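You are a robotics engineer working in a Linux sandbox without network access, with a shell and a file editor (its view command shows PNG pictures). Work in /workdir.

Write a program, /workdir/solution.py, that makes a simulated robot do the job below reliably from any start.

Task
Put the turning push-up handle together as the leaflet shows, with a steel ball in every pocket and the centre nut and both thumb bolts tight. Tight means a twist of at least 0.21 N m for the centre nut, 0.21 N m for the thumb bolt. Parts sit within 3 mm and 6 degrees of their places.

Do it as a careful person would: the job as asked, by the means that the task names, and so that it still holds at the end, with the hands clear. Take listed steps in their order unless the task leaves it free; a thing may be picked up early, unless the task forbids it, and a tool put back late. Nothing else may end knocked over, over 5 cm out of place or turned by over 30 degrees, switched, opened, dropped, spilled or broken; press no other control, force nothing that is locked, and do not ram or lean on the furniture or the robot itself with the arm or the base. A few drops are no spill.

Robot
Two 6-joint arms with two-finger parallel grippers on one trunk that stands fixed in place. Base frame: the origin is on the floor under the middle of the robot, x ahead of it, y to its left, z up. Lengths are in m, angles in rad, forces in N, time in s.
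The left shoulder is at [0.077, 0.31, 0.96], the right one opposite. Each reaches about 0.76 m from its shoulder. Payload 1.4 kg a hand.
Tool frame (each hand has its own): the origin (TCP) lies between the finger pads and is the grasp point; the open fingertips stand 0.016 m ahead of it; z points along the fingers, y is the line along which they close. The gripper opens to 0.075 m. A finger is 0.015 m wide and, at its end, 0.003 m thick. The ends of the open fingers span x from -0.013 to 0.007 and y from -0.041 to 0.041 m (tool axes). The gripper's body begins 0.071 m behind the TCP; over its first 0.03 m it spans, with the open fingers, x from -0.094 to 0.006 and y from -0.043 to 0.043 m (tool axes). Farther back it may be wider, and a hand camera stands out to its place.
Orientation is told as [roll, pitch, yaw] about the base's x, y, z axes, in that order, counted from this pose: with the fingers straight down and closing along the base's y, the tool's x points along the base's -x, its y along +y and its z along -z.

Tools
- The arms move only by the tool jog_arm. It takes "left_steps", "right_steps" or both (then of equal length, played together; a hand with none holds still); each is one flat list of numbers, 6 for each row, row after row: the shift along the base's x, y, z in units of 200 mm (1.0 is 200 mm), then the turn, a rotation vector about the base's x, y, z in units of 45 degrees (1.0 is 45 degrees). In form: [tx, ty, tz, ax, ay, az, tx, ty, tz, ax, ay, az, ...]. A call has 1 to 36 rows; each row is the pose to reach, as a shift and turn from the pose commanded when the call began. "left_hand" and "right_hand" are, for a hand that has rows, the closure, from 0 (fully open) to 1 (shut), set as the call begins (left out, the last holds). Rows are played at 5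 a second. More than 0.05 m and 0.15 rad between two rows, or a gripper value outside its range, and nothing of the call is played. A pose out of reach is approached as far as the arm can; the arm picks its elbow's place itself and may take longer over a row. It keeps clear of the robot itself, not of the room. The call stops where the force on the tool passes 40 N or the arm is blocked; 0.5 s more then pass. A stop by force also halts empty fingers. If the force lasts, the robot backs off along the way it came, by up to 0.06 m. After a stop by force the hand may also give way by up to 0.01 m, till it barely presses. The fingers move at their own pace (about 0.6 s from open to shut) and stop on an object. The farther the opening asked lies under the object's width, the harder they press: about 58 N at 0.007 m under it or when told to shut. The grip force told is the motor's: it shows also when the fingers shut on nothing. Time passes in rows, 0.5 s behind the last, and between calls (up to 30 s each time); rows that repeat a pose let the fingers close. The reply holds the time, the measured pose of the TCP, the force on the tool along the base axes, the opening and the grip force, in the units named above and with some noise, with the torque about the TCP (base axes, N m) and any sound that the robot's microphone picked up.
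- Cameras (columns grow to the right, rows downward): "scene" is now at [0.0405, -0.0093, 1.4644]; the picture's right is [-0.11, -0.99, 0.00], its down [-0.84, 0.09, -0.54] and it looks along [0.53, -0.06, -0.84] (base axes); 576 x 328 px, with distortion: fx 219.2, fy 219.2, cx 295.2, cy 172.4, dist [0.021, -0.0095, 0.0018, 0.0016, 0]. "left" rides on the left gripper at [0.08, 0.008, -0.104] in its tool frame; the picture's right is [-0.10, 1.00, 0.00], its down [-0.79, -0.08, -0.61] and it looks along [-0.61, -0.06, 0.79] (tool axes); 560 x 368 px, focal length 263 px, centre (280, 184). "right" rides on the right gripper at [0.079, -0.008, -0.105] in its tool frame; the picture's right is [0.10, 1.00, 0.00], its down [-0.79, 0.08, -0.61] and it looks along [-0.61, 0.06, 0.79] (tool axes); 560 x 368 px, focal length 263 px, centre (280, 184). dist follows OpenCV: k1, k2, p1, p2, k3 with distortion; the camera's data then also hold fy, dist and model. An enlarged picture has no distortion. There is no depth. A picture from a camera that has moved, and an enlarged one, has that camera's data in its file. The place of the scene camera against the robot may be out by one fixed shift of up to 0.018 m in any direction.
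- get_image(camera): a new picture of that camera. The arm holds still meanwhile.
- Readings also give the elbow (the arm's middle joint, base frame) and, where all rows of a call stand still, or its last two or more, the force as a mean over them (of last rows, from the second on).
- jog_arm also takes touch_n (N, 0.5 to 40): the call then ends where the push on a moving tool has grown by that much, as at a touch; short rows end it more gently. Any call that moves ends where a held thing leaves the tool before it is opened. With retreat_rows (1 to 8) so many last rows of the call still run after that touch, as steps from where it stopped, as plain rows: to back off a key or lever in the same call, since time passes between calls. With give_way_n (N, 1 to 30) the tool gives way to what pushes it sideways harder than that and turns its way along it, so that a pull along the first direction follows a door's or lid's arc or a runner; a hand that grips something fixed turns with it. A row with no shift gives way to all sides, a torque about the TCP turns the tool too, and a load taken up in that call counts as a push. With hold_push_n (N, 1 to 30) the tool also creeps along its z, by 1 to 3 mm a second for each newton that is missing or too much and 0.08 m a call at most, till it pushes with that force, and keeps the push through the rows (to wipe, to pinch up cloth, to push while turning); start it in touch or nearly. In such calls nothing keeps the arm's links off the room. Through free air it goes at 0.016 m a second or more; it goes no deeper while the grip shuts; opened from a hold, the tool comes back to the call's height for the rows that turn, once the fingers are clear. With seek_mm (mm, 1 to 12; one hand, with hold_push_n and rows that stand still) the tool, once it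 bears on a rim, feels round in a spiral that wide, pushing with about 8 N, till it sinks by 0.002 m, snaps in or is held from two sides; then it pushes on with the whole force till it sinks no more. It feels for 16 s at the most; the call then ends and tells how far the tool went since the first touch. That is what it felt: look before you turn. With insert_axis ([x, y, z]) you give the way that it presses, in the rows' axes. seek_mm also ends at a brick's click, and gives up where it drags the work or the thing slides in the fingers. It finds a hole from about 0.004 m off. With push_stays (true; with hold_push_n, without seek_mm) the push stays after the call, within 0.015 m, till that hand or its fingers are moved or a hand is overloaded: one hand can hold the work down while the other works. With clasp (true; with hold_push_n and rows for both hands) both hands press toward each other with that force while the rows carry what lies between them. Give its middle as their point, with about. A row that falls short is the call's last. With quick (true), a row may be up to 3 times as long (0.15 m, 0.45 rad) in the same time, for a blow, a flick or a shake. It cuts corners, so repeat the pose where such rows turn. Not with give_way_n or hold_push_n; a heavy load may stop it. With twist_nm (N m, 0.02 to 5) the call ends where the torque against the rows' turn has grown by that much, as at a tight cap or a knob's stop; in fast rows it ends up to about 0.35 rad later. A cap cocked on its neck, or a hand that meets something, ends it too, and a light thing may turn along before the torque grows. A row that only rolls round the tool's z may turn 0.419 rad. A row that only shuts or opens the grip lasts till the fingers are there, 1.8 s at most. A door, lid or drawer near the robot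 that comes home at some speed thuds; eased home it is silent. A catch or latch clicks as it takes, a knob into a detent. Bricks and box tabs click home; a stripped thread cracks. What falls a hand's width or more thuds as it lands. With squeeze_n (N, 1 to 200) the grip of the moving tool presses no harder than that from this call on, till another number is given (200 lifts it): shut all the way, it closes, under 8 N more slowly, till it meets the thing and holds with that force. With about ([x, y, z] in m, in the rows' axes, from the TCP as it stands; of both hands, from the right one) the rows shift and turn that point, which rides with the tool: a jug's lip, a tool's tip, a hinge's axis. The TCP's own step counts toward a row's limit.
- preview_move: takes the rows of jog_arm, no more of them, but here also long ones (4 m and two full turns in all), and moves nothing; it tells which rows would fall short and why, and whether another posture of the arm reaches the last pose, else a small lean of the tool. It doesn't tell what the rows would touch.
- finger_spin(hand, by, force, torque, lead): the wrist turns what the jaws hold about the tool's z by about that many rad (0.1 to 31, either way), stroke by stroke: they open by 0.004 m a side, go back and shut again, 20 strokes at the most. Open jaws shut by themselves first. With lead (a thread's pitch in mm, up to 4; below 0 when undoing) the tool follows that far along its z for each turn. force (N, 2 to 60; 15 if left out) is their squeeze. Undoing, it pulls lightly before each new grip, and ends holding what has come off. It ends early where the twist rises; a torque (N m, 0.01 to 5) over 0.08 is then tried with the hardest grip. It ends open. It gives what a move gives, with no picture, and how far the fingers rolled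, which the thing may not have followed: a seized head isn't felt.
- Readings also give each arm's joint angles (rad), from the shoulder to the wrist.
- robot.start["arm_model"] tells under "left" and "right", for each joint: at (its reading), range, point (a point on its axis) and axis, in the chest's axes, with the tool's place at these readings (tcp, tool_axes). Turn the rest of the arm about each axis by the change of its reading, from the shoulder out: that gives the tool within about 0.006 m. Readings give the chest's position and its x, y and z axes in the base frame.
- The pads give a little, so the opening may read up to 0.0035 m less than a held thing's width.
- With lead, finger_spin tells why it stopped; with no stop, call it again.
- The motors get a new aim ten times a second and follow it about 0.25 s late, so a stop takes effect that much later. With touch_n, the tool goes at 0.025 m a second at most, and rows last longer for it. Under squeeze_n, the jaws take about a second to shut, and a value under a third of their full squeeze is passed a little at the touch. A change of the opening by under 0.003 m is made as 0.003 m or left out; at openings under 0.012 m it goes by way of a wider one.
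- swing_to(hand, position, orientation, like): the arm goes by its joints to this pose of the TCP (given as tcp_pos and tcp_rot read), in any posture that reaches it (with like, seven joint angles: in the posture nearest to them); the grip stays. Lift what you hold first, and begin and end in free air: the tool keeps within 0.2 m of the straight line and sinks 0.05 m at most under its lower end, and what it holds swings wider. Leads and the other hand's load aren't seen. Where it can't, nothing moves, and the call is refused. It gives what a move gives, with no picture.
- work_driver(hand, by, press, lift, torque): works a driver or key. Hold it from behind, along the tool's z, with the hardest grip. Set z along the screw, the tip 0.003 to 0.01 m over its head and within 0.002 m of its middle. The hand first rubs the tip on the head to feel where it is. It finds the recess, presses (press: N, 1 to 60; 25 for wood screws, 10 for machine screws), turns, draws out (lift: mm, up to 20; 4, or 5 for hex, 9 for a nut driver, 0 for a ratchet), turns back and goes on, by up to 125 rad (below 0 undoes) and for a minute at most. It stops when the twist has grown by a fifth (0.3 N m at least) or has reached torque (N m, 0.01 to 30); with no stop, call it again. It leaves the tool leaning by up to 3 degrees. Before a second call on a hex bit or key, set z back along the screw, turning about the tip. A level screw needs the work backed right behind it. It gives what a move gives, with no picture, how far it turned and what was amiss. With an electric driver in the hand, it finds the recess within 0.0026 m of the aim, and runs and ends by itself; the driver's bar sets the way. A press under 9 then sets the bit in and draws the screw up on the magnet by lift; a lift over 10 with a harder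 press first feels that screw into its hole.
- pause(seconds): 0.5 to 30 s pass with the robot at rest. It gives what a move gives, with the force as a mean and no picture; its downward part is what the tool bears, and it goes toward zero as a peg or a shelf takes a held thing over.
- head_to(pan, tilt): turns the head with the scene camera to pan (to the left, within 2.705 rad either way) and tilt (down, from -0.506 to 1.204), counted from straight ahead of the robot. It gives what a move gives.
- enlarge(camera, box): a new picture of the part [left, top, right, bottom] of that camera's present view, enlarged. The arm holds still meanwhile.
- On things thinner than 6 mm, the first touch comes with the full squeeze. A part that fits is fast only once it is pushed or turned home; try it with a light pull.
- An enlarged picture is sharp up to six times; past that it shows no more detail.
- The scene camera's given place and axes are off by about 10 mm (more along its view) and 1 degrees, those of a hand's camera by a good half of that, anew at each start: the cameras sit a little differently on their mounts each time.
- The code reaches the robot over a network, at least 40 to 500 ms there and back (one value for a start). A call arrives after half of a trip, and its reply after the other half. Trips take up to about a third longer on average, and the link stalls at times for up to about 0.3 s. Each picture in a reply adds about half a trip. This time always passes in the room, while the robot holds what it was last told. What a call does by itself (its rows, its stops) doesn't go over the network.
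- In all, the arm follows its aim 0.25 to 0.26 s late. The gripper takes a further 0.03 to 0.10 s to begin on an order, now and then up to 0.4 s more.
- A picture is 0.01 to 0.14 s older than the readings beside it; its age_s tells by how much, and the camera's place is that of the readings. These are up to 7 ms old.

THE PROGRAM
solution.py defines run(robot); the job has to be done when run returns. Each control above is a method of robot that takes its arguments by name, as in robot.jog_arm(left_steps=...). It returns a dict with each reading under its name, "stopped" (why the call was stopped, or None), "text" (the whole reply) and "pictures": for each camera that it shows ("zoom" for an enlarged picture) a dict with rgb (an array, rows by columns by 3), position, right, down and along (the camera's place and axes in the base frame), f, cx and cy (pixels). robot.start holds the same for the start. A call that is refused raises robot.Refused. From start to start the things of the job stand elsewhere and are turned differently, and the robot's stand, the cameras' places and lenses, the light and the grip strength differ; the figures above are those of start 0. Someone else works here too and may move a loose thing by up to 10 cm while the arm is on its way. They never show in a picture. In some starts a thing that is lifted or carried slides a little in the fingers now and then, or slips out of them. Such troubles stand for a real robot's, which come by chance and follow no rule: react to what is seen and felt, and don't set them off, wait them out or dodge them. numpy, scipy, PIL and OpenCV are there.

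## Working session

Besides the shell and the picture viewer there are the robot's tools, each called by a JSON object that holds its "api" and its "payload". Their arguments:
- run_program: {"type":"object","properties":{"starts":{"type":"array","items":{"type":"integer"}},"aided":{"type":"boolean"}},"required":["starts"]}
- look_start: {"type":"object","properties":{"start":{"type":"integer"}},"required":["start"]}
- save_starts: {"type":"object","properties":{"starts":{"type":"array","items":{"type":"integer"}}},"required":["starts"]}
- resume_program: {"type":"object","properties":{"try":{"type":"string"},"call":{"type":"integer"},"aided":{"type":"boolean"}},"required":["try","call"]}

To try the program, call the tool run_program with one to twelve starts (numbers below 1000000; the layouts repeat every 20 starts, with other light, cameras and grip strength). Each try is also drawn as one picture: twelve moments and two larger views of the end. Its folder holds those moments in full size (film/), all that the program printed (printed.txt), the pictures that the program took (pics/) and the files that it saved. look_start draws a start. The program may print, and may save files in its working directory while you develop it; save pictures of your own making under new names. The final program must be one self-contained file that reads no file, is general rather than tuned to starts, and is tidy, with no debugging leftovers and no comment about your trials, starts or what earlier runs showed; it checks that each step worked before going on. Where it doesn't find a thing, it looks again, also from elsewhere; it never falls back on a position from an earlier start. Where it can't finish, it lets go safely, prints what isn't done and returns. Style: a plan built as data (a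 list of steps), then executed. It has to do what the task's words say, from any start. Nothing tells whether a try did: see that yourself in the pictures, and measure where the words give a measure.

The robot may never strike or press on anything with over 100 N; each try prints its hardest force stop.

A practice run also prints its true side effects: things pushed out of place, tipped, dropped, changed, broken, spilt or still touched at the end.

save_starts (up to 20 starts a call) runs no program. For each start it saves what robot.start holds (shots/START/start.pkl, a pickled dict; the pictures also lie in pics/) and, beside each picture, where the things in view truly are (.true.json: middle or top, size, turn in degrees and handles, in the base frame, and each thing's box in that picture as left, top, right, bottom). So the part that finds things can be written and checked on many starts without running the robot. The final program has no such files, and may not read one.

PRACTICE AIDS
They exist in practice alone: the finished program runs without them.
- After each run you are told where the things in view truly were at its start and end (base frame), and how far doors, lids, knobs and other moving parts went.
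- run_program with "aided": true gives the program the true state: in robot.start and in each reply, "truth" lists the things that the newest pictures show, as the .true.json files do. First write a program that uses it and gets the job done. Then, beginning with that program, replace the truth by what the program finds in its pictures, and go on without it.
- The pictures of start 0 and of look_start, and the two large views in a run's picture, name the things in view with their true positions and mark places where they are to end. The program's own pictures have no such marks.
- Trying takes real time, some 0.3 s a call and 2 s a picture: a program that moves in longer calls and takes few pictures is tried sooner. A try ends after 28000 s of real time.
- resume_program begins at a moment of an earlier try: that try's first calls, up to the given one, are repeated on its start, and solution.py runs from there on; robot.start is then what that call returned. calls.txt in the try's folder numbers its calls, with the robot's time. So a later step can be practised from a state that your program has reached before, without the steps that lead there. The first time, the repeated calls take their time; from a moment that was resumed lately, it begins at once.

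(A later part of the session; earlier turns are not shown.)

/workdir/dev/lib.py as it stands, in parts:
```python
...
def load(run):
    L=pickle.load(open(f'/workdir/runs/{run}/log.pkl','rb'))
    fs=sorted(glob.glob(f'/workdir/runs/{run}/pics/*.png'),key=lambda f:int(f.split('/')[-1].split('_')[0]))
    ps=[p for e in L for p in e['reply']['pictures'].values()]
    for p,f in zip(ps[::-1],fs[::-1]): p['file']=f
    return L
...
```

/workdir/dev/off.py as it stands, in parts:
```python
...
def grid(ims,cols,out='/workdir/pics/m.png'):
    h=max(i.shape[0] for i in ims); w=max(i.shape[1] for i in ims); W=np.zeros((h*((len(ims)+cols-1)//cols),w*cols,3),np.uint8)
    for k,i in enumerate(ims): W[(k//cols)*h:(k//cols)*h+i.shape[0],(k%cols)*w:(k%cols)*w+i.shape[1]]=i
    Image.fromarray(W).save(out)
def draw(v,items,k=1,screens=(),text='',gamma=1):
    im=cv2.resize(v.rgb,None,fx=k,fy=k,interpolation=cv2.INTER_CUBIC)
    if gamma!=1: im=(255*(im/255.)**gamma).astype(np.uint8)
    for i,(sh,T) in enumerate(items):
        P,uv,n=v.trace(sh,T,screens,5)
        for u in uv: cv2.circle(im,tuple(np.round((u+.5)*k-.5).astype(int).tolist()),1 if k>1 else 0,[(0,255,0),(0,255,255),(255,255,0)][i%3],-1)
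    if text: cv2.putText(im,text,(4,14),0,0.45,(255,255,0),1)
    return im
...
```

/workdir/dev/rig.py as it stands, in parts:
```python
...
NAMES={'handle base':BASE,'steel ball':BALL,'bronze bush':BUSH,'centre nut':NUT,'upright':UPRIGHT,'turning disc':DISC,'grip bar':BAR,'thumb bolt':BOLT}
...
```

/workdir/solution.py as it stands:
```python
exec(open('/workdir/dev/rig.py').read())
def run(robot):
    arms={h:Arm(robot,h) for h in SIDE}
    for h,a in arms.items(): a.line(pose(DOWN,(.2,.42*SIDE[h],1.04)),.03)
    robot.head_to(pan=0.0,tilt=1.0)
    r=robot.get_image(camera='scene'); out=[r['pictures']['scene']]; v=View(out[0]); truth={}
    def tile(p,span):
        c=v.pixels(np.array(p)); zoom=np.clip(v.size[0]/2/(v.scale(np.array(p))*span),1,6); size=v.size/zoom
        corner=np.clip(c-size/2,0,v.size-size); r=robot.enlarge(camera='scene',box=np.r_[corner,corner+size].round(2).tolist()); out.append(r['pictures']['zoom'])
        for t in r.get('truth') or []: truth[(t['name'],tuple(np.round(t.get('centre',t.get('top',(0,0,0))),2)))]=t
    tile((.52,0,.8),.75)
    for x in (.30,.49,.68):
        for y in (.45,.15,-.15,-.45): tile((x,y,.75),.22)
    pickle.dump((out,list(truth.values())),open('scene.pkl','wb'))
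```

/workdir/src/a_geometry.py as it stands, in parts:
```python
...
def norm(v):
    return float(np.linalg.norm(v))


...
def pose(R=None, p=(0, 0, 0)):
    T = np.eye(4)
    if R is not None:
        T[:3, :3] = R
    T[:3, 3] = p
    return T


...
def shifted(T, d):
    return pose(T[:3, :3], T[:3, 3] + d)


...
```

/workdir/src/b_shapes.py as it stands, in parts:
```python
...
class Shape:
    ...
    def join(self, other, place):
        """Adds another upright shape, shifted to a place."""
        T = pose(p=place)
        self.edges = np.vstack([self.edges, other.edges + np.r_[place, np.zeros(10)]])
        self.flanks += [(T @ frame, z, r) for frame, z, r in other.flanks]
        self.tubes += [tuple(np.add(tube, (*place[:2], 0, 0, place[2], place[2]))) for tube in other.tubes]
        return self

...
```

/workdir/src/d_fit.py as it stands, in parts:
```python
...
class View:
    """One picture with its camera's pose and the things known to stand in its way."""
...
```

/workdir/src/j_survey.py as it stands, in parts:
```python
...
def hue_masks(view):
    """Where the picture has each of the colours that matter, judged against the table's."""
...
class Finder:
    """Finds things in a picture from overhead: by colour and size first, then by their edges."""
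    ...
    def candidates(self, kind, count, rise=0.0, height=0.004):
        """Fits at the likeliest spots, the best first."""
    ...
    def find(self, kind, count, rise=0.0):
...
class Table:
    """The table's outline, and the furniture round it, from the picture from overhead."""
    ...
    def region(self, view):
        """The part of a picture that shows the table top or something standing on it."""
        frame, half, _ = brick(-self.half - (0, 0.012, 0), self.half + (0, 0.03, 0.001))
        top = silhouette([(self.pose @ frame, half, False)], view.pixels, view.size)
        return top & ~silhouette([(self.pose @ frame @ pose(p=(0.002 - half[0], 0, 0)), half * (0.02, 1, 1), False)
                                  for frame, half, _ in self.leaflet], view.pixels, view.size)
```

```bash
cd /workdir; cat dev/rig.py dev/off.py dev/mont.py
```

```text
"""Dev harness: logging proxy, truth-based room."""
import glob,pickle,json,sys,time,os
for _f in sorted(glob.glob('/workdir/src/*.py')): exec(compile(open(_f).read(),_f,'exec'))
np.set_printoptions(precision=4,suppress=True,linewidth=170)
class Logged:
    def __init__(s,robot):
        s.robot=robot; s.start=robot.start; s.Refused=robot.Refused; s.n=0; s.f=open('calls.pkl','wb'); s.truth=robot.start.get('truth'); s.last=robot.start
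        s.dump('start',{},robot.start)
    def dump(s,name,k,r):
        e={a:b for a,b in r.items() if a!='pictures'}
        e['pictures']={c:{a:b for a,b in p.items() if a!='rgb'} for c,p in r.get('pictures',{}).items()}
        pickle.dump((name,k,e),s.f); s.f.flush()
    def __getattr__(s,name):
        def call(**k):
            r=getattr(s.robot,name)(**k); s.n+=1; s.dump(name,k,r)
            if 'clock' in r: s.last=r
            if r.get('truth'): s.truth=r['truth']
            return r
        return call
NAMES={'handle base':BASE,'steel ball':BALL,'bronze bush':BUSH,'centre nut':NUT,'upright':UPRIGHT,'turning disc':DISC,'grip bar':BAR,'thumb bolt':BOLT}
def truths(t): return t['things'] if isinstance(t,dict) else t
def thing_from(name,c,yaw,heading_=0):
    K=NAMES[name]; c=np.array(c)
    if K is BOLT:
        R=rz(heading_*DEG)@ry(82*DEG); return Thing(K,pose(R,c-R[:,2]*.0455))
    return Thing(K,standing(c,float(yaw)*DEG,c[2] if K in(BALL,BAR) else .74))
def leaflet_solids(c,yaw):
    F=standing(c,(float(yaw)+90)*DEG)
    return [(F@pose(ry(25*DEG),(-.005,0,.14)),np.array([.012,.21,.158]),False)]
def survey_room(s):
    S=pickle.load(open('/workdir/dev/survey.pkl','rb'))[s]; room=Room()
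    for n,c,y,t in S:
        if n in NAMES: room.things.append(thing_from(n,c,y))
        if n=='leaflet': room.furniture+=leaflet_solids(c,y); room.furniture.append(brick((c[0]+.09,-1,0),(1.5,1,2)))
    return room
def first(room,K): return [t for t in room.things if t.kind is K][0]
def restore(robot,folder,name='state.pkl'):
    st=pickle.load(open(f'/workdir/runs/{folder}/{name}','rb')); arms={}
    for h in SIDE:
        a=Arm.__new__(Arm); a.robot=robot; a.text=''; a.hand=h; a.load=a.grip=None; a.told_mount=st[h][2]; a.aim=st[h][1]; a.f=263.1; a.frame=np.array([560,368]); a.assume(st[h][0]); arms[h]=a
    r=robot.pause(seconds=0.5)
    for a in arms.values(): a.note(r)
    return arms,st
def keep(arms,room,name='state.pkl',**more):
    pickle.dump({**{h:(a.errors,a.aim,a.told_mount) for h,a in arms.items()},'things':[(t.kind.name,t.pose,t.seat) for t in room.things],**more},open(name,'wb'))
def rethings(room,st):
    K={k.name:k for k in (BASE,BALL,BUSH,NUT,UPRIGHT,DISC,BAR,BOLT,TRAY,REST,BLOCK)}
    room.things=[Thing(K[n],T,s) for n,T,s in st['things']]
def mm(x): return (np.array(x)*1000).round(1)
def truth_of(robot,thing):
    c=[t for t in robot.truth if NAMES.get(t['name']) is thing.kind]
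    t=min(c,key=lambda t:norm(np.array(t['centre'])-thing.middle),default=None)
    return t and (t['centre'],t['yaw'],t['tilt'])
def flat(T): return belief([.004,.004,.002],[.003,.003,.1])
def xpick(room,arm,thing,G,width,spare=.014,squeeze=None):
    T=thing.pose@G; arm.open_to(width+spare); room.travel(arm,shifted(T,.045*retreat(T)))
    for back,reach in ((.045,.012),(0.015,.004)):
        if back<.04: arm.line(shifted(T,back*retreat(T))); 
        v=arm.view(thing.middle,thing.kind.radius+reach+.003)
        f=search(v,thing,reach,flat(T),room.screens([thing])); print(' look',thing.kind.name,round(f.quality,2),mm(offset(thing.pose,f.pose)),truth_of(arm.robot,thing),f.pose[:3,3])
        if f.quality>.3: thing.pose=f.pose if thing.kind.fold else pose(thing.pose[:3,:3],f.pose[:3,3])
        T=thing.pose@G
    arm.come_to(T,retreat(T)); print(' at grasp',mm(offset(T,arm.tool)))
    arm.open_to(0,3,**({'squeeze_n':squeeze} if squeeze else {})); print(' gap',arm.gap,arm.text[-200:] if 0 else '')
    g=inv(arm.tool)@thing.pose; arm.load,arm.grip=thing,g
    arm.line(shifted(arm.goal,.04*retreat(T)),.01)
def xheld(arm,prior=None):
    t=arm.load; t.pose=arm.held; v=arm.view(t.middle,t.kind.radius+.006)
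    f=search(v,t,.004,belief([.002,.002,.002],[.03,.03,.03]) if prior is None else prior,level=False)
    g=inv(v.tool)@f.pose; print(' held',round(f.quality,2),mm(offset(arm.grip,g)),'gap',arm.gap)
    if f.quality>.3: arm.grip=g
def xtarget(room,arm,t,span=None):
    if arm.load: arm.load.pose=arm.held
    v=arm.view(t.middle,span or t.kind.radius)
    f=search(v,t,.004,belief(.003,[.005,.005,.02]),room.screens([t])); print(' target',t.kind.name,round(f.quality,2),f.count,mm(offset(t.pose,f.pose)))
    if f.quality>.3: t.pose=pose(rz(heading(f.pose[:3,0])),f.pose[:3,3])
def say(arm,label,ref=None):
    print('  ',label,'tool',mm(offset(ref,arm.tool)) if ref is not None else arm.tool[:3,3],'F',arm.force,'T',arm.torque,'gap',arm.gap,'|',' '.join(l for l in arm.text.split('\n') if not l.startswith(('left','right','chest','head pan','clock')))[:400])
def calls(folder):
    f=open(f'/workdir/runs/{folder}/calls.pkl','rb'); out=[]
    while True:
        try: out.append(pickle.load(f))
        except EOFError: return out

def xpark(room,a): room.travel(a,pose(DOWN,(.25,.40*SIDE[a.hand],1.0)))
def truth_all(robot,*names):
    for t in robot.truth:
        if any(n in t['name'] for n in names): print('     truth',t['name'],t['centre'],t['yaw'],t['tilt'],{k:v for k,v in t.items() if k not in('name','centre','yaw','tilt','box','size','z_range')} if 0 else '')
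def replay_aim(folder,prev,upto):
    """Aims of both arms after `upto` calls of a resumed run that began from prev's state."""
    st=pickle.load(open(f'/workdir/runs/{prev}/state.pkl','rb')); aim={h:st[h][1] for h in SIDE}
    for n,k,e in calls(folder)[1:upto+1]:
        for h in SIDE:
            if n=='jog_arm' and h+'_steps' in k: aim[h]=moved(aim[h],np.array(k[h+'_steps'][-6:])*np.repeat((.2,np.pi/4),3))
    return aim
def xupright_tools(room,arm,point,ahead,gap,ignore=(),yaws=range(-180,180,10)):
    tools=stack(np.array([tool_turn(y*DEG) for y in yaws]),point,(0.0005,0,ahead))
    c=np.maximum(strain(arm,tools),strain(arm,all_shifted(tools,.03*EZ)))+crowding(room.clearance(arm,tools,gap,ignore),-.002)
    return tools[c.argmin()],c.min()
def xspin(arm,**k):
    r=arm.robot.finger_spin(hand=arm.hand,**k); arm.note(r); arm.text=r['text']; arm.aim=arm.read; return r
def tr(robot,name):
    c=[t for t in robot.truth if name in t['name']]
    return c[0] if c else {'yaw':np.nan,'centre':[np.nan]*3,'tilt':np.nan}
def jac(h,q):
    T=forward(h,q); return np.array([offset(T,forward(h,q+1e-5*e))/1e-5 for e in np.eye(6)]).T
def rd(e,h):
    R=Rotation.from_euler('xyz',e[h+'_tcp_rot']).as_matrix(); return pose(R@DOWN,e[h+'_tcp_pos'])

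def xkeys(arm,level,mouth,d,keys,lag):
    """level: tool pose with the part's feature at the mouth."""
    rows=[]
    for A,B in zip(keys,keys[1:]):
        for s in np.linspace(0,1,B[0]+1)[1:]:
            a,al,up,fl,fz,*w=(1-s)*np.array(A[1:])+s*np.array(B[1:]); w=(w[0] if w else 0)*np.sin(len(rows)*np.pi/4)
            rows.append(arm.bearing(shifted(xat(level,mouth,d,a,al,up),w*np.cross(EZ,d)),fl*d-fz*EZ,mouth)+lag)
    arm.play(rows)
def xat(level,mouth,d,a,along,up): return shifted(turned(level,a*DEG*np.cross(EZ,d),mouth),along*d+up*EZ)
def xrelease(arm,extra=.012,rise=.04):
    t=arm.load; t.pose=arm.held; arm.open_to(arm.gap+extra,3); arm.load=arm.grip=None; arm.line(shifted(arm.goal,rise*retreat(arm.tool)),.01)
exec(open('/workdir/dev/rig.py').read())
from PIL import Image
def grid(ims,cols,out='/workdir/pics/m.png'):
    h=max(i.shape[0] for i in ims); w=max(i.shape[1] for i in ims); W=np.zeros((h*((len(ims)+cols-1)//cols),w*cols,3),np.uint8)
    for k,i in enumerate(ims): W[(k//cols)*h:(k//cols)*h+i.shape[0],(k%cols)*w:(k%cols)*w+i.shape[1]]=i
    Image.fromarray(W).save(out)
def draw(v,items,k=1,screens=(),text='',gamma=1):
    im=cv2.resize(v.rgb,None,fx=k,fy=k,interpolation=cv2.INTER_CUBIC)
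    if gamma!=1: im=(255*(im/255.)**gamma).astype(np.uint8)
    for i,(sh,T) in enumerate(items):
        P,uv,n=v.trace(sh,T,screens,5)
        for u in uv: cv2.circle(im,tuple(np.round((u+.5)*k-.5).astype(int).tolist()),1 if k>1 else 0,[(0,255,0),(0,255,255),(255,255,0)][i%3],-1)
    if text: cv2.putText(im,text,(4,14),0,0.45,(255,255,0),1)
    return im
def opic(run,name):
    f=f'/workdir/runs/{run}/pics/{name}'; p=json.load(open(f+'.json')); p['rgb']=np.array(Image.open(f+'.png').convert('RGB')); return p
def oarm(st,h):
    a=Arm.__new__(Arm); a.hand=h; a.load=a.grip=None; a.told_mount=st[h][2]; a.aim=st[h][1]; a.f=263.1; a.frame=np.array([560,368]); a.assume(st[h][0]); return a
def oview(run,name,a,gap):
    v=View(opic(run,name)); a.read=v.read=v.told@inv(a.told_mount); v.tool=a.tool; v.camera=v.tool@a.mount; v.screens=[(finger_shape(gap)[1],v.tool)]; return v
def ostate(run,name='state.pkl'): return pickle.load(open(f'/workdir/runs/{run}/{name}','rb'))
def names(run): return [os.path.basename(f)[:-4] for f in sorted(glob.glob(f'/workdir/runs/{run}/pics/*.png'),key=lambda f:int(f.split('/')[-1].split('_')[0]))]
import sys,glob,numpy as np
from PIL import Image
run=sys.argv[1]; fs=sorted(glob.glob(f'/workdir/runs/{run}/pics/*.png'),key=lambda f:int(f.split('/')[-1].split('_')[0]))
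idx=[int(a) for a in sys.argv[3:]]; cols=int(sys.argv[2]); ims=[np.array(Image.open(fs[i]).convert('RGB')) for i in idx]
h=max(i.shape[0] for i in ims); w=max(i.shape[1] for i in ims); W=np.zeros((h*((len(ims)+cols-1)//cols),w*cols,3),np.uint8)
for k,i in enumerate(ims): W[(k//cols)*h:(k//cols)*h+i.shape[0],(k%cols)*w:(k%cols)*w+i.shape[1]]=i
Image.fromarray(W).save('/workdir/pics/m.png'); print(len(fs),[fs[i].split('/')[-1] for i in idx])
```

```bash
cd /workdir; ls runs | tr '\n' ' '; echo; for r in 036 037 039 040; do echo "=== $r"; cat runs/${r}_start10/solution.py; done
```

```text
002_start0 003_start0 004_start0 004_start1 004_start10 005_start0 005_start10 006_start10 007_start10 008_start10 009_start10 010_start10 011_start10 012_start10 013_start10 014_start10 015_start10 016_start10 017_start10 018_start10 019_start10 020_start10 021_start10 022_start10 023_start10 024_start10 025_start10 026_start10 027_start10 028_start10 029_start10 030_start10 031_start10 032_start10 033_start10 034_start10 035_start10 036_start10 037_start10 038_start10 039_start10 040_start10 041_start0 041_start1 041_start2 041_start3 041_start4 041_start5 041_start6 041_start7 041_start8 041_start9 
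=== 036
exec(open('/workdir/dev/rig.py').read())
def run(robot):
    robot=Logged(robot); room=survey_room(10)
    arms,st=restore(robot,'026_start10'); rethings(room,st); base=first(room,BASE); disc=first(room,DISC); bar=first(room,BAR)
    ups=[t for t in room.things if t.kind is UPRIGHT]
    arm=arms['right']; arm.load,arm.grip,tg=bar,st['grip'],st['tg']
    pair=Shape().join(UPRIGHT.shape,(SOCKET_X,0,0)).join(UPRIGHT.shape,(-SOCKET_X,0,0)); P=[shifted(disc.pose,SOCKET_FLOOR*EZ)]
    def held():
        v=arm.view(apply(arm.held,(-.03,0,0)) if (arm.grip[0,0]<0) else apply(arm.held,(.03,0,0)),.06); T=arm.held
        f=best_fit([v],BAR.shape,T,belief(.002,[.15,.07,.02],T[:3,:3]),tries=30)
        g=inv(v.tool)@f.pose; arm.grip=g; bar.pose=arm.held
    X,Y=tg[:3,0],tg[:3,1]; X=X*np.sign(X[0]); Y=np.cross(EZ,X)
    def measure():
        vs=[]; hover=shifted(tg,.03*EZ)@inv(arm.grip)
        for dx,dy,dz in ((0.01,.037,0.01),(0,-.028,0)):
            arm.line(shifted(hover,dx*X+dy*Y+dz*EZ)); v=arm.view(disc.middle+.06*EZ,.07); v.screens.append((BAR.shape,v.tool@arm.grip)); vs.append(v)
        f=best_fit(vs,pair,P[0],belief([.003,.003,.002],[.003,.003,.02]),room.screens(ups+[bar]),enough=.75); print('  pair',round(f.quality,2),f.count,f.pose[:3,3],heading(f.pose[:3,0])/DEG)
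        arm.line(hover); held()
        return pose(rz(wrap(heading(f.pose[:3,0])-heading(tg[:3,0]),np.pi))@tg[:3,:3],f.pose[:3,3]+(SPIGOT_TOP+BAR_HALF)*EZ)
    arm.open_to(0,5,squeeze_n=6); print('gap',arm.gap)
    for trial,yaw in enumerate((0,0,0,0,0)):
        top=measure(); top=turned(top,yaw*DEG*EZ,top[:3,3]); level=top@inv(arm.grip); mouth=top[:3,3]
        F=Feeler(arm,level,mouth)
        def log(l,d): print(trial,l,mm(np.array([X,Y,EZ])@F.landing()),'yaw',round(offset(level,arm.tool)[5]/DEG,2))
        def tru(): arm.view(bar.middle,.06); print('   truth',truth_of(robot,bar),[t['tilt'] for t in robot.truth if t['name']=='upright'])
        for n,d in enumerate(F.pecks(20)):
            log('a',d)
            if d>.0008:
                held(); print('  slope',arm.held[2,0]/DEG)
                if abs(arm.held[2,0])>1.8*DEG or d>.0035: break
        m=-1
        if abs(arm.held[2,0])>1.8*DEG:
            low,high=sorted((apply(arm.held,(s*SOCKET_X,0,0)) for s in (1,-1)),key=lambda p:p[2]); F.go_on_from_here(high)
            for m,d in enumerate(F.pecks(25,low,.003)):
                log('b',d)
                if d>.0018: break
        print('RESULT',yaw,n+1,m+1); tru()
        arm.play([arm.bearing(arm.tool,-4*EZ,mouth)]*4); held(); sunk=(top-arm.held)[2,3]; print('sunk',sunk,'slope',arm.held[2,0]/DEG,-F.landing()[2]); tru()
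        if abs(arm.held[2,0])<1.2*DEG and (level-arm.tool)[2,3]>.0045: break
        arm.play([arm.joints(shifted(level,h*EZ))+F.lag for h in np.linspace(-.003,.025,14)]); held()

    arm.follow([arm.tool]*2); xrelease(arm,.014); bar.seat='bar'; tru()
    for b in [t for t in room.things if t.kind is BOLT]:
        tools=room.vantages(arm,b.middle,.12); tools=tools[np.argmin(strain(arm,tools)+(1+tools[:,2,2]))]; room.travel(arm,tools); v=arm.view(b.middle,.07)
        c=b.middle; fs=[]
        for h in range(0,360,10):
            R=rz(h*DEG)@ry(82*DEG); fs.append(slide(v,BOLT.shape,pose(R,c-R[:,2]*.0455),.01))
        T=max(fs,key=lambda f:f[1])[0]; f=best_fit([v],BOLT.shape,T,belief([.004,.004,.002],[.02,.1,.3],T[:3,:3])); b.pose=f.pose
        print('bolt',f.quality,b.middle,heading(f.pose[:3,2])/DEG,tilt(f.pose)/DEG,truth_of(robot,b))
    keep(arms,room); print('calls',robot.n)
=== 037
exec(open('/workdir/dev/rig.py').read())
def run(robot):
    robot=Logged(robot); room=survey_room(10)
    arms,st=restore(robot,'036_start10'); rethings(room,st); base=first(room,BASE); disc=first(room,DISC); bar=first(room,BAR)
    bolts=[t for t in room.things if t.kind is BOLT]; arm=arms['right']
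    yaw=heading(bar.pose[:3,0]); R=rz(yaw)@rx(np.pi*(bar.pose[2,2]<0)); bar.pose=pose(rz(yaw),np.r_[bar.pose[:2,3],.8477])
    sets=[pinches(BOLT,(0,0,.085),.029,.007,range(0,360,10),(-55,-60,-65,-70),easy=-60),pinches(BOLT,(0,0,.055),.006,.0045,range(0,360,10),(50,55,60,65,70,80),easy=60)]
    for b,G,side in zip(bolts[::-1] if bolts[0].middle[0]>.58 else bolts,sets,(1,-1)):
        def seat(): return pose(None,apply(bar.pose,(side*SOCKET_X,0,BAR_HALF)))
        o=choose(room,[arm],b,G,shifted(seat(),-.03*EZ)@spun(np.eye(4),36),.045); print('choice',o and (o[0],o[3],arm.joints(o[4]@o[2])/DEG))
        _,_,g,w,tg=o
        T=b.pose@g; arm.open_to(w+.016); room.travel(arm,shifted(T,.045*retreat(T)))
        for back in (.045,.015):
            if back<.04: arm.line(shifted(T,back*retreat(T)))
            v=arm.view(b.middle,.055); f=best_fit([v],BOLT.shape,b.pose,belief([.003,.003,.0005],[.05,.01,.05],np.eye(3))*0+belief([.003,.003,.001],1)+belief(1,[.02,.04,.2],b.pose[:3,:3]),room.screens([b]),enough=.75)
            print(' look',round(f.quality,2),f.count,mm(offset(b.pose,f.pose))); b.pose=f.pose; T=b.pose@g
        arm.come_to(T,retreat(T)); print(' at grasp',mm(offset(T,arm.tool)))
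        arm.open_to(0,5,squeeze_n=25); print(' gap',arm.gap); arm.load,arm.grip=b,inv(arm.tool)@b.pose
        arm.line(shifted(arm.goal,.05*retreat(T)),.01)
        def held():
            v=arm.view(apply(arm.held,.04*EZ),.06); T=arm.held; F=arm.tool[:3,:3]; piv=apply(arm.tool,(0,0,.009))
            f=best_fit([v],BOLT.shape,T,belief(.004,[.06,.06,.3],T[:3,:3]),tries=24); g2=inv(v.tool)@f.pose; print(' held',round(f.quality,2),f.count,mm(offset(arm.grip,g2)),arm.gap); arm.grip=g2; b.pose=arm.held
        held()
        def level(): 
            c=spun(seat(),72); k=np.argmin([norm(offset(x@inv(arm.grip),tg@g)[3:]) for x in c]); return c[k]@inv(arm.grip)
        room.travel(arm,shifted(level(),.015*EZ))
        for k in range(2):
            held(); v=arm.view(seat()[:3,3],.03); v.screens.append((BOLT.shape,v.tool@arm.grip))
            f=search(v,bar,.006,belief([.004,.004,.001],[.01,.01,.02])); print(' bar',round(f.quality,2),f.count,mm(apply(f.pose,(side*SOCKET_X,0,BAR_HALF))-seat()[:3,3])); bar.pose=f.pose
            arm.come_to(shifted(level(),(.008,.002)[k]*EZ),stops=(0.,))
        say(arm,'over',level()); L=level()
        for d in (-.005,-.012,-.018,-.026,-.034):
            arm.glide(shifted(L,d*EZ)) if d>-.011 else arm.line(shifted(arm.goal,-.007*EZ),.0015); say(arm,str(d),L)
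        arm.view(b.middle,.08); truth_all(robot,'bolt')
        arm.open_to(.045,4); arm.load=arm.grip=None; b.pose=shifted(seat(),-.07*EZ); b.seat='bolt'
        arm.line(shifted(arm.goal,.05*unit(-arm.tool[:3,2]*(1,1,0)+.5*EZ)),.01); arm.view(apply(b.pose,.07*EZ),.05); truth_all(robot,'bolt','bar')
    keep(arms,room); print('calls',robot.n)
=== 039
exec(open('/workdir/dev/rig.py').read())
def run(robot):
    robot=Logged(robot); room=survey_room(10)
    arms,st=restore(robot,'036_start10'); rethings(room,st); base=first(room,BASE); disc=first(room,DISC); bar=first(room,BAR)
    for h,a in replay_aim('037_start10','036_start10',30).items(): arms[h].aim=a
    arm=arms['right']; b=[t for t in room.things if t.kind is BOLT and t.middle[0]<.58][0]
    bar.pose=pose(rz(heading(bar.pose[:3,0])),np.r_[bar.pose[:2,3],.8477]); hub=bar.pose[:3,3]*(1,1,0)
    side=np.sign(bar.pose[0,0]); b.pose=pose(None,apply(bar.pose,(side*SOCKET_X,0,0))*(1,1,0)+.7845*EZ)
    riders=[t for t in room.things if t.kind in(DISC,BAR,UPRIGHT)]+[b]
    def spin(a):
        for t in riders: t.pose=turned(t.pose,a*EZ,hub)
    def knob(): return apply(b.pose,(BOLT_LENGTH-.004)*EZ)
    def at(yaw,pitch,p=None): return stack([tool_turn(yaw,pitch)],knob() if p is None else p,(0.0005,0,.016-.0045))[0]
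    def look(reach=.005):
        v=arm.view(knob(),.02+reach); f=search(v,b,reach,belief([.004,.004,.002],[.003,.003,.5]),room.screens([b]),(0,.35,.7),level=False)
        d=(f.pose-b.pose)[:3,3]; t=min([t for t in robot.truth if 'bolt' in t['name']],key=lambda t:-t['centre'][2])
        print(' look',round(f.quality,2),f.count,mm(d),'z',round(f.pose[2,3],4),'spin',round(heading(f.pose[:3,0])/DEG%60),'truth',t['centre'],t['yaw'],t['tilt'],'bar',tr(robot,'bar')['yaw'],tr(robot,'bar')['centre'])
        if f.quality>.4:
            b.pose=pose(rz(heading(f.pose[:3,0])),f.pose[:3,3])
    out=heading(knob()-shoulder('right')); P=30*DEG; S=30
    arm.open_to(.04); room.travel(arm,shifted(at(out+S*DEG,P),.025*EZ)); look(.008); arm.come_to(shifted(at(out+S*DEG,P),.006*EZ)); look()
    for k in range(45):
        arm.come_to(at(out+S*DEG,P),stops=(0.,)); arm.open_to(0,4,squeeze_n=20); A=arm.tool; lag=arm.lag(); T0=arm.torque; g=arm.gap
        s=arm.play([arm.bearing(at(out+a*DEG,P),-1.5*EZ,knob())+lag for a in np.linspace(S,-S,9)[1:]],twist_nm=.15)
        say(arm,f'{k} turned {offset(A,arm.tool)[5]/DEG:.0f} T0 {T0[2]} g {g}',at(out-S*DEG,P))
        if s or g<.02: break
        arm.open_to(.04,2); arm.play([arm.joints(shifted(at(out+a*DEG,P),.005*EZ))+lag*0 for a in np.linspace(-S,S,9)[1:]])
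        if k%2: look()
    keep(arms,room); print('calls',robot.n)
=== 040
exec(open('/workdir/dev/rig.py').read())
def wrench(arm,point):
    q=inverse(arm.hand,arm.read,True); rates=np.array([offset(arm.at(q),arm.at(q+1e-5*e)) for e in np.eye(6)])/1e-5
    w=np.linalg.solve(rates,JOINT_STIFFNESS*arm.lag()); return w[:3],w[3:]-np.cross(point-arm.tool[:3,3],w[:3])
def run(robot):
    robot=Logged(robot); room=survey_room(10)
    arms,st=restore(robot,'039_start10'); rethings(room,st); base=first(room,BASE); bar=first(room,BAR)
    arm=arms['right']; b=[t for t in room.things if t.kind is BOLT and t.middle[0]<.58][0]; hub=bar.pose[:3,3]*(1,1,0)
    def knob(): return apply(b.pose,(BOLT_LENGTH-.004)*EZ)
    def at(yaw,pitch,p=None): return stack([tool_turn(yaw,pitch)],knob() if p is None else p,(0.0005,0,.016-.0045))[0]
    def tru():
        arm.view(knob(),.12); t=min([t for t in robot.truth if 'bolt' in t['name']],key=lambda t:-t['centre'][2])
        return f"bolt-bar {wrap(t['yaw']-tr(robot,'bar')['yaw'],360):.0f} bar {tr(robot,'bar')['yaw']} {tr(robot,'bar')['centre']} base {tr(robot,'base')['yaw']} tilt {t['tilt']}"
    out=heading(knob()-shoulder('right')); P=30*DEG; y0=heading(arm.tool[:3,1])-np.pi/2; y0+=60*DEG*(wrap(y0-out)<0); print('y0',wrap(y0-out)/DEG)
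    arm.open_to(.04,3); arm.line(shifted(at(y0,P),.005*EZ)); arm.come_to(at(y0,P),stops=(0.,)); arm.open_to(0,4,squeeze_n=200); lag=arm.lag(); B=arm.tool; T0=arm.torque
    p=knob(); tang=np.cross(EZ,unit((p-hub)*(1,1,0))); tau=0
    for k in range(26):
        T=turned(B,-k*2.5*DEG*EZ,p); arm.play([arm.bearing(T,-8*EZ*min(1,(k+1)/2)+tau/.055*tang*.8,p,-tau)+lag*0]*3)
        F,M=wrench(arm,p); tau=max(0,min(-M[2],tau+.05))*.5+tau*.5
        print(k,'off',mm(offset(T,arm.tool))[:3],'turn',round(offset(B,arm.tool)[5]/DEG,1),'Mz',round(M[2],2),'Ft',round(F@tang,1),'Fz',round(F[2],1),'Tz',arm.torque[2],'gap',arm.gap,tru(),'CRACK' if 'crack' in arm.text else '')
        if -M[2]>.85: break
    arm.follow([arm.tool]*3); arm.open_to(.04,3); arm.let_up(.03); print(tru())
```

```bash
cd /workdir; for r in 013 018 021 026; do echo "=== $r"; cat runs/${r}_start10/solution.py; done
```

```text
=== 013
exec(open('/workdir/dev/rig.py').read())
def run(robot):
    robot=Logged(robot); room=survey_room(10); base=first(room,BASE)
    arms={h:Arm(robot,h) for h in SIDE}
    park=lambda a: xpark(room,a)
    for a in arms.values(): park(a)
    for h in ('right','left'):
        calibrate(room,arms[h],base,True); park(arms[h])
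    last=None
    for k,ball in enumerate([t for t in room.things if t.kind is BALL]):
        seat=lambda: shifted(base.pose,base.pose[:3,:3]@POCKETS[k]+(PLATE_TOP+.008+.002)*EZ)
        c,arm,G,w,tg=choose(room,arms.values(),ball,grasps_for(BALL),spun(seat()),.03); print('ball',k,arm.hand,round(c,2))
        if last not in (None,arm): park(last)
        last=arm
        xpick(room,arm,ball,G,w,squeeze=15)
        R=tg[:3,:3]; T=lambda up: pose(R@G[:3,:3],seat()[:3,3]+up*EZ-R@G[:3,:3]@arm.grip[:3,3])
        room.travel(arm,T(.025)); xheld(arm); xtarget(room,arm,base)
        arm.come_to(T(0)); print(' at',mm(offset(T(0),arm.tool)))
        arm.open_to(.024,3); arm.load=None; ball.pose=shifted(seat(),-.002*EZ); arm.line(shifted(arm.goal,.04*retreat(arm.goal)))
    t=first(room,BUSH); seat=lambda: shifted(base.pose,PLATE_TOP*EZ)
    c,arm,G,w,tg=choose(room,arms.values(),t,grasps_for(BUSH),spun(seat()),.06); print(arm.hand,round(c,2),'tilt',round(np.degrees(np.arccos(-G[2,2]))))
    if last not in (None,arm): park(last)
    xpick(room,arm,t,G,w,squeeze=200)
    def T(up,d=(0,0,0)): return pose(tg[:3,:3],seat()[:3,3]+up*EZ+d)@inv(arm.grip)
    room.travel(arm,T(.058)); xheld(arm); xtarget(room,arm,base)
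    arm.come_to(T(.045)); say(arm,'over',T(0)); xheld(arm); xtarget(room,arm,base)
    arm.come_to(T(.029)); say(arm,'at step',T(0)); xheld(arm); xtarget(room,arm,base)
    arm.glide(T(.019)); say(arm,'past step',T(0)); truth_all(robot,'bush','base')
    if offset(T(0),arm.tool)[2]>.023:
        arm.follow([arm.goal]*3,hold_push_n=6,seek_mm=3,insert_axis=[0,0,-1]); say(arm,'seek',T(0))
    else:
        arm.glide(T(.003),.002); say(arm,'down',T(0))
    arm.open_to(.035,3); arm.load=None; t.pose=seat(); arm.line(shifted(arm.goal,.06*EZ)); xtarget(room,arm,t); truth_all(robot,'bush','base')
    park(arm); keep(arms,room); print(robot.n)
=== 018
exec(open('/workdir/dev/rig.py').read())
def run(robot):
    robot=Logged(robot); room=survey_room(10)
    arms,st=restore(robot,'013_start10'); st=pickle.load(open('/workdir/runs/014_start10/state.pkl','rb')); rethings(room,st); base=first(room,BASE); disc=first(room,DISC)
    for h,a in replay_aim('014_start10','013_start10',27).items(): arms[h].aim=a
    arm=arms['right']
    def show(l):
        say(arm,l,T0); arm.view(base.middle+.02*EZ,.04); truth_all(robot,'disc')
    arm.open_to(.046,3); arm.line(shifted(arm.goal,.04*EZ)); arm.open_to(.026,1)
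    T0,c=xupright_tools(room,arm,disc.pose[:3,3]+.008*EZ,.016,.026,[disc]); print(c,arm.joints(T0))
    room.travel(arm,shifted(T0,.03*EZ)); xtarget(room,arm,disc); T0[:3,3]=disc.pose[:3,3]+.024*EZ
    show('over'); arm.come_to(shifted(T0,.003*EZ)); show('near')
    for f in (4,8,15):
        arm.follow([arm.goal]*15,hold_push_n=f); show(f'push {f}')
    arm.let_up(.03); show('end'); disc.pose[2,3]=base.pose[2,3]+.028; xtarget(room,arm,disc)
    t=first(room,NUT); seat=lambda: shifted(base.pose,.038*EZ); t.pose[:3,3]=[ 0.3292,-0.1094,0.7413]
    g=grasps_for(NUT); g=g.only(g.tools[:,2,2]<-.999)
    c,arm2,G,w,tg=choose(room,[arm],t,g,spun(seat()),.04)
    xpick(room,arm,t,G,w,squeeze=200); say(arm,'lifted')
    def T(up,d=(0,0,0)): return pose(tg[:3,:3],seat()[:3,3]+up*EZ+d)@inv(arm.grip)
    room.travel(arm,T(.04)); xheld(arm); xtarget(room,arm,disc); xtarget(room,arm,base)
    arm.come_to(T(.02)); xheld(arm); xtarget(room,arm,base); say(arm,'over',T(0)); truth_all(robot,'nut','base')
    keep(arms,room,grip=arm.grip,hand=arm.hand,tg=tg); print('checkpoint',robot.n)
    for k in range(4):
        arm.line(shifted(arm.goal,-.004*EZ),.001); say(arm,'down',T(0)); xheld(arm); truth_all(robot,'nut')
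    r=xspin(arm,by=6.3,lead=1.25); print(r['text'],{k:v for k,v in r.items() if not k.startswith(('left','right','text','truth'))}); say(arm,'spun',T(0)); arm.view(t.middle,.03); truth_all(robot,'nut','base','disc')
=== 021
exec(open('/workdir/dev/rig.py').read())
def run(robot):
    robot=Logged(robot); room=survey_room(10)
    arms,st=restore(robot,'020_start10'); rethings(room,st); base=first(room,BASE); disc=first(room,DISC); t=first(room,NUT)
    arm=arms['right']; c=st['c']; z=st['z']
    def at(yaw,z): return stack([tool_turn(yaw,12*DEG)],np.r_[c,z+.011],(0.0005,0,.010))[0]
    out=heading(t.middle-shoulder('right')); y0=out+25*DEG; y0+=wrap(58*DEG-y0,60*DEG); print((y0-out)/DEG)
    arm.open_to(.04,3); arm.line(at(y0,z+.003)); arm.come_to(at(y0,z)); arm.follow([arm.goal]*4,right_hand=1.0,squeeze_n=200); B=arm.tool; say(arm,'grip',B)
    arm.follow([arm.goal]*25,hold_push_n=20); say(arm,'push',B); print(mm(offset(arm.tool,arm.goal)))
    for k in range(26):
        arm.play_poses(spaced(arm.aim,turned(arm.aim,-.03*EZ,arm.read[:3,3]),1,.015)+[turned(arm.aim,-.03*EZ,arm.read[:3,3])]*2); arm.view(t.middle,.05)
        say(arm,f"rel {wrap(tr(robot,'nut')['yaw']-tr(robot,'base')['yaw'],360):.0f} base {tr(robot,'base')['yaw']}",B)
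    arm.open_to(.04,3); say(arm,'open',B); arm.let_up(.04); say(arm,'up',B)
=== 026
exec(open('/workdir/dev/rig.py').read())
def run(robot):
    robot=Logged(robot); room=survey_room(10)
    arms,st=restore(robot,'025_start10'); rethings(room,st); base=first(room,BASE); disc=first(room,DISC); bar=first(room,BAR)
    ups=[t for t in room.things if t.kind is UPRIGHT]
    arm=arms['right']; arm.load,arm.grip,tg=bar,st['grip'],st['tg']
    def held():
        v=arm.view(apply(arm.held,(-.03,0,0)) if (arm.grip[0,0]<0) else apply(arm.held,(.03,0,0)),.06); T=arm.held
        pr=belief(.003,[.3,.04,.02],T[:3,:3])
        f=max([fit([v],BAR.shape,T@pose(rx(a*DEG)),pr,T) for a in (-20,-10,0,10,20)],key=lambda f:f.quality)
        g=inv(v.tool)@f.pose; print('held',round(f.quality,2),f.count,mm(offset(T,f.pose)),'tilt',tilt(f.pose)/DEG,truth_of(robot,bar),np.sqrt(np.diag(np.linalg.inv(f.weight+pr)))*1000); arm.grip=g; bar.pose=arm.held
    held(); hover=shifted(tg,.035*EZ)@inv(arm.grip); arm.line(hover); held()
    X,Y=tg[:3,0],tg[:3,1]; X=X*np.sign(X[0])
    for dx,dy,dz in ((0,.03,0),(0,-.03,0),(.03,.03,.02),(.03,0,.04),(0,.04,.04),(.05,.035,.0)):
        T=shifted(hover,dx*X+dy*Y+dz*EZ); print('slack',slack(arm.joints(T)))
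        if slack(arm.joints(T))<.05: continue
        arm.line(T); bar.pose=arm.held; v=arm.view(disc.middle+.05*EZ,.09)
        for u in ups:
            f=search(v,u,.004,belief([.003,.003,.001],.005),room.screens([u])); print(dx,dy,dz,'upright',round(f.quality,2),f.count,f.pose[:3,3],np.sqrt(np.diag(np.linalg.inv(f.weight+belief([.003,.003,.001],.005))))[:3]*1000)
        f=search(v,disc,.004,belief(.003,[.005,.005,.02]),room.screens([disc])); print('   disc',round(f.quality,2),f.count,f.pose[:3,3],heading(f.pose[:3,0])/DEG)
    arm.line(hover)
    keep(arms,room,grip=arm.grip,tg=tg); print('calls',robot.n)
```

```bash
cd /workdir; cat > dev/t27.py <<'E'
exec(open('/workdir/dev/off.py').read())
M=pickle.load(open('dev/maps.pkl','rb')); ims=[]
for s in map(int,sys.argv[1:]):
    v=View(M[s]); m=hue_masks(v); im=v.rgb.copy(); im[m['white']]=(0,255,0)
    ims.append(cv2.resize(np.vstack([v.rgb[:560,:1100],im[:560,:1100]]),None,fx=.5,fy=.5,interpolation=cv2.INTER_AREA))
grid(ims,3)
E
python dev/t27.py 0 3 5
```

```text
(no output)
```

View /workdir/pics/m.png

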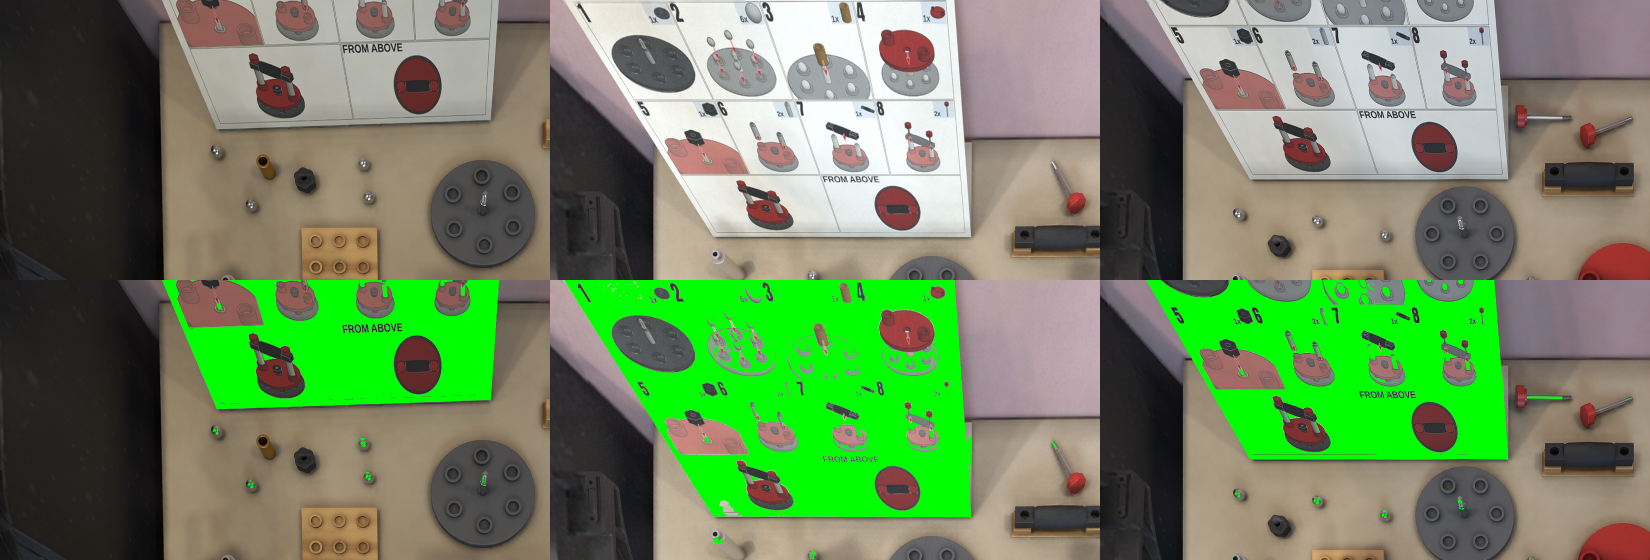

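```bash
cd /workdir; cat > dev/t26.py <<'E'
exec(open('/workdir/dev/off.py').read())
M=pickle.load(open('dev/maps.pkl','rb')); S=pickle.load(open('dev/survey.pkl','rb')); ims=[]
COUNT={BASE:1,DISC:1,BAR:1,NUT:1,BOLT:2,BUSH:1,TRAY:1,BLOCK:1,REST:1,UPRIGHT:2,BALL:6}
for s in map(int,sys.argv[1:]):
    t0=time.time(); v=View(M[s]); F=Finder(v); F.log=[]
    sc,b,dz,_=max((F.candidates(BASE,2,r,.02)[0] for r in (-.025,0,.025)),key=lambda c:c[0]); dz+=b.pose[2,3]-TABLE_Z; v.camera=shifted(v.camera,-dz*EZ)
    tb=Table(F); reg=tb.region(v); F.region=reg; th=[]
    for k,n in COUNT.items(): th+=F.find(k,n)
    tru=[(NAMES[n],np.array(c)) for n,c,y,t in S[s] if n in NAMES]; d0=th[0].middle-[c for k,c in tru if k is BASE][0]
    err=[(k.name,round(1000*min([norm((t.middle-d0-c)[:2]) for t in th if t.kind is k],default=1))) for k,c in tru]
    print(s,f'{time.time()-t0:.0f}s dz {dz*1000:.0f} table',(2*tb.half[:2]).round(2),'n',len(th),'err',[e for e in err if e[1]>7], [(2*l[1][1]).round(3) for l in tb.leaflet])
    print('    ',' '.join(f"{k.name} {min([x[1] for x in F.log if x[0]==k.name and x[3]],default=0)}/{max([x[1] for x in F.log if x[0]==k.name and not x[3]],default=0)}" for k in COUNT))
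    v.rgb=np.where(reg[...,None],v.rgb,v.rgb//2); im=draw(v,[(t.kind.shape,t.pose) for t in th])
    ims.append(cv2.resize(im[60:900,200:1650],None,fx=.62,fy=.62,interpolation=cv2.INTER_AREA))
grid(ims[:4],2)
E
python dev/t26.py 0 3 5 8
```

```text
0 6s dz 24 table [0.49 0.92] n 18 err [] [np.float64(0.299)]
     base 0.67/0.11 disc 0.78/0.11 bar 0.57/0.32 nut 0.75/0.28 bolt 0.6/0.34 bush 0.82/0.4 tray 0.64/0.15 block 0.4/0.26 rest 0.79/0.23 upright 0.67/0.38 ball 0.48/0.46
3 6s dz -14 table [0.46 0.93] n 18 err [('ball', 97)] [np.float64(0.29)]
     base 0.94/0.12 disc 0.9/0.1 bar 0.89/0.38 nut 0.89/0.33 bolt 0.51/0.4 bush 0.8/0.4 tray 0.75/0.24 block 0.45/0.2 rest 0.36/0.23 upright 0.6/0.38 ball 0.38/0.32
5 6s dz -19 table [0.47 0.93] n 18 err [('ball', 54), ('bolt', 106)] [np.float64(0.296)]
     base 0.95/0.08 disc 0.91/0.09 bar 0.72/0.37 nut 0.84/0.22 bolt 0.38/0.35 bush 0.61/0.27 tray 0.78/0.23 block 0.42/0.31 rest 0.36/0.27 upright 0.61/0.43 ball 0.43/0.36
8 7s dz 29 table [0.48 0.93] n 18 err [('bar', 811)] [np.float64(0.301)]
     base 0.65/0.09 disc 0.72/0.11 bar 0.32/0.31 nut 0.72/0.38 bolt 0.56/0.34 bush 0.82/0.41 tray 0.57/0.14 block 0.48/0.39 rest 0.78/0.21 upright 0.56/0.44 ball 0.42/0.41
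```

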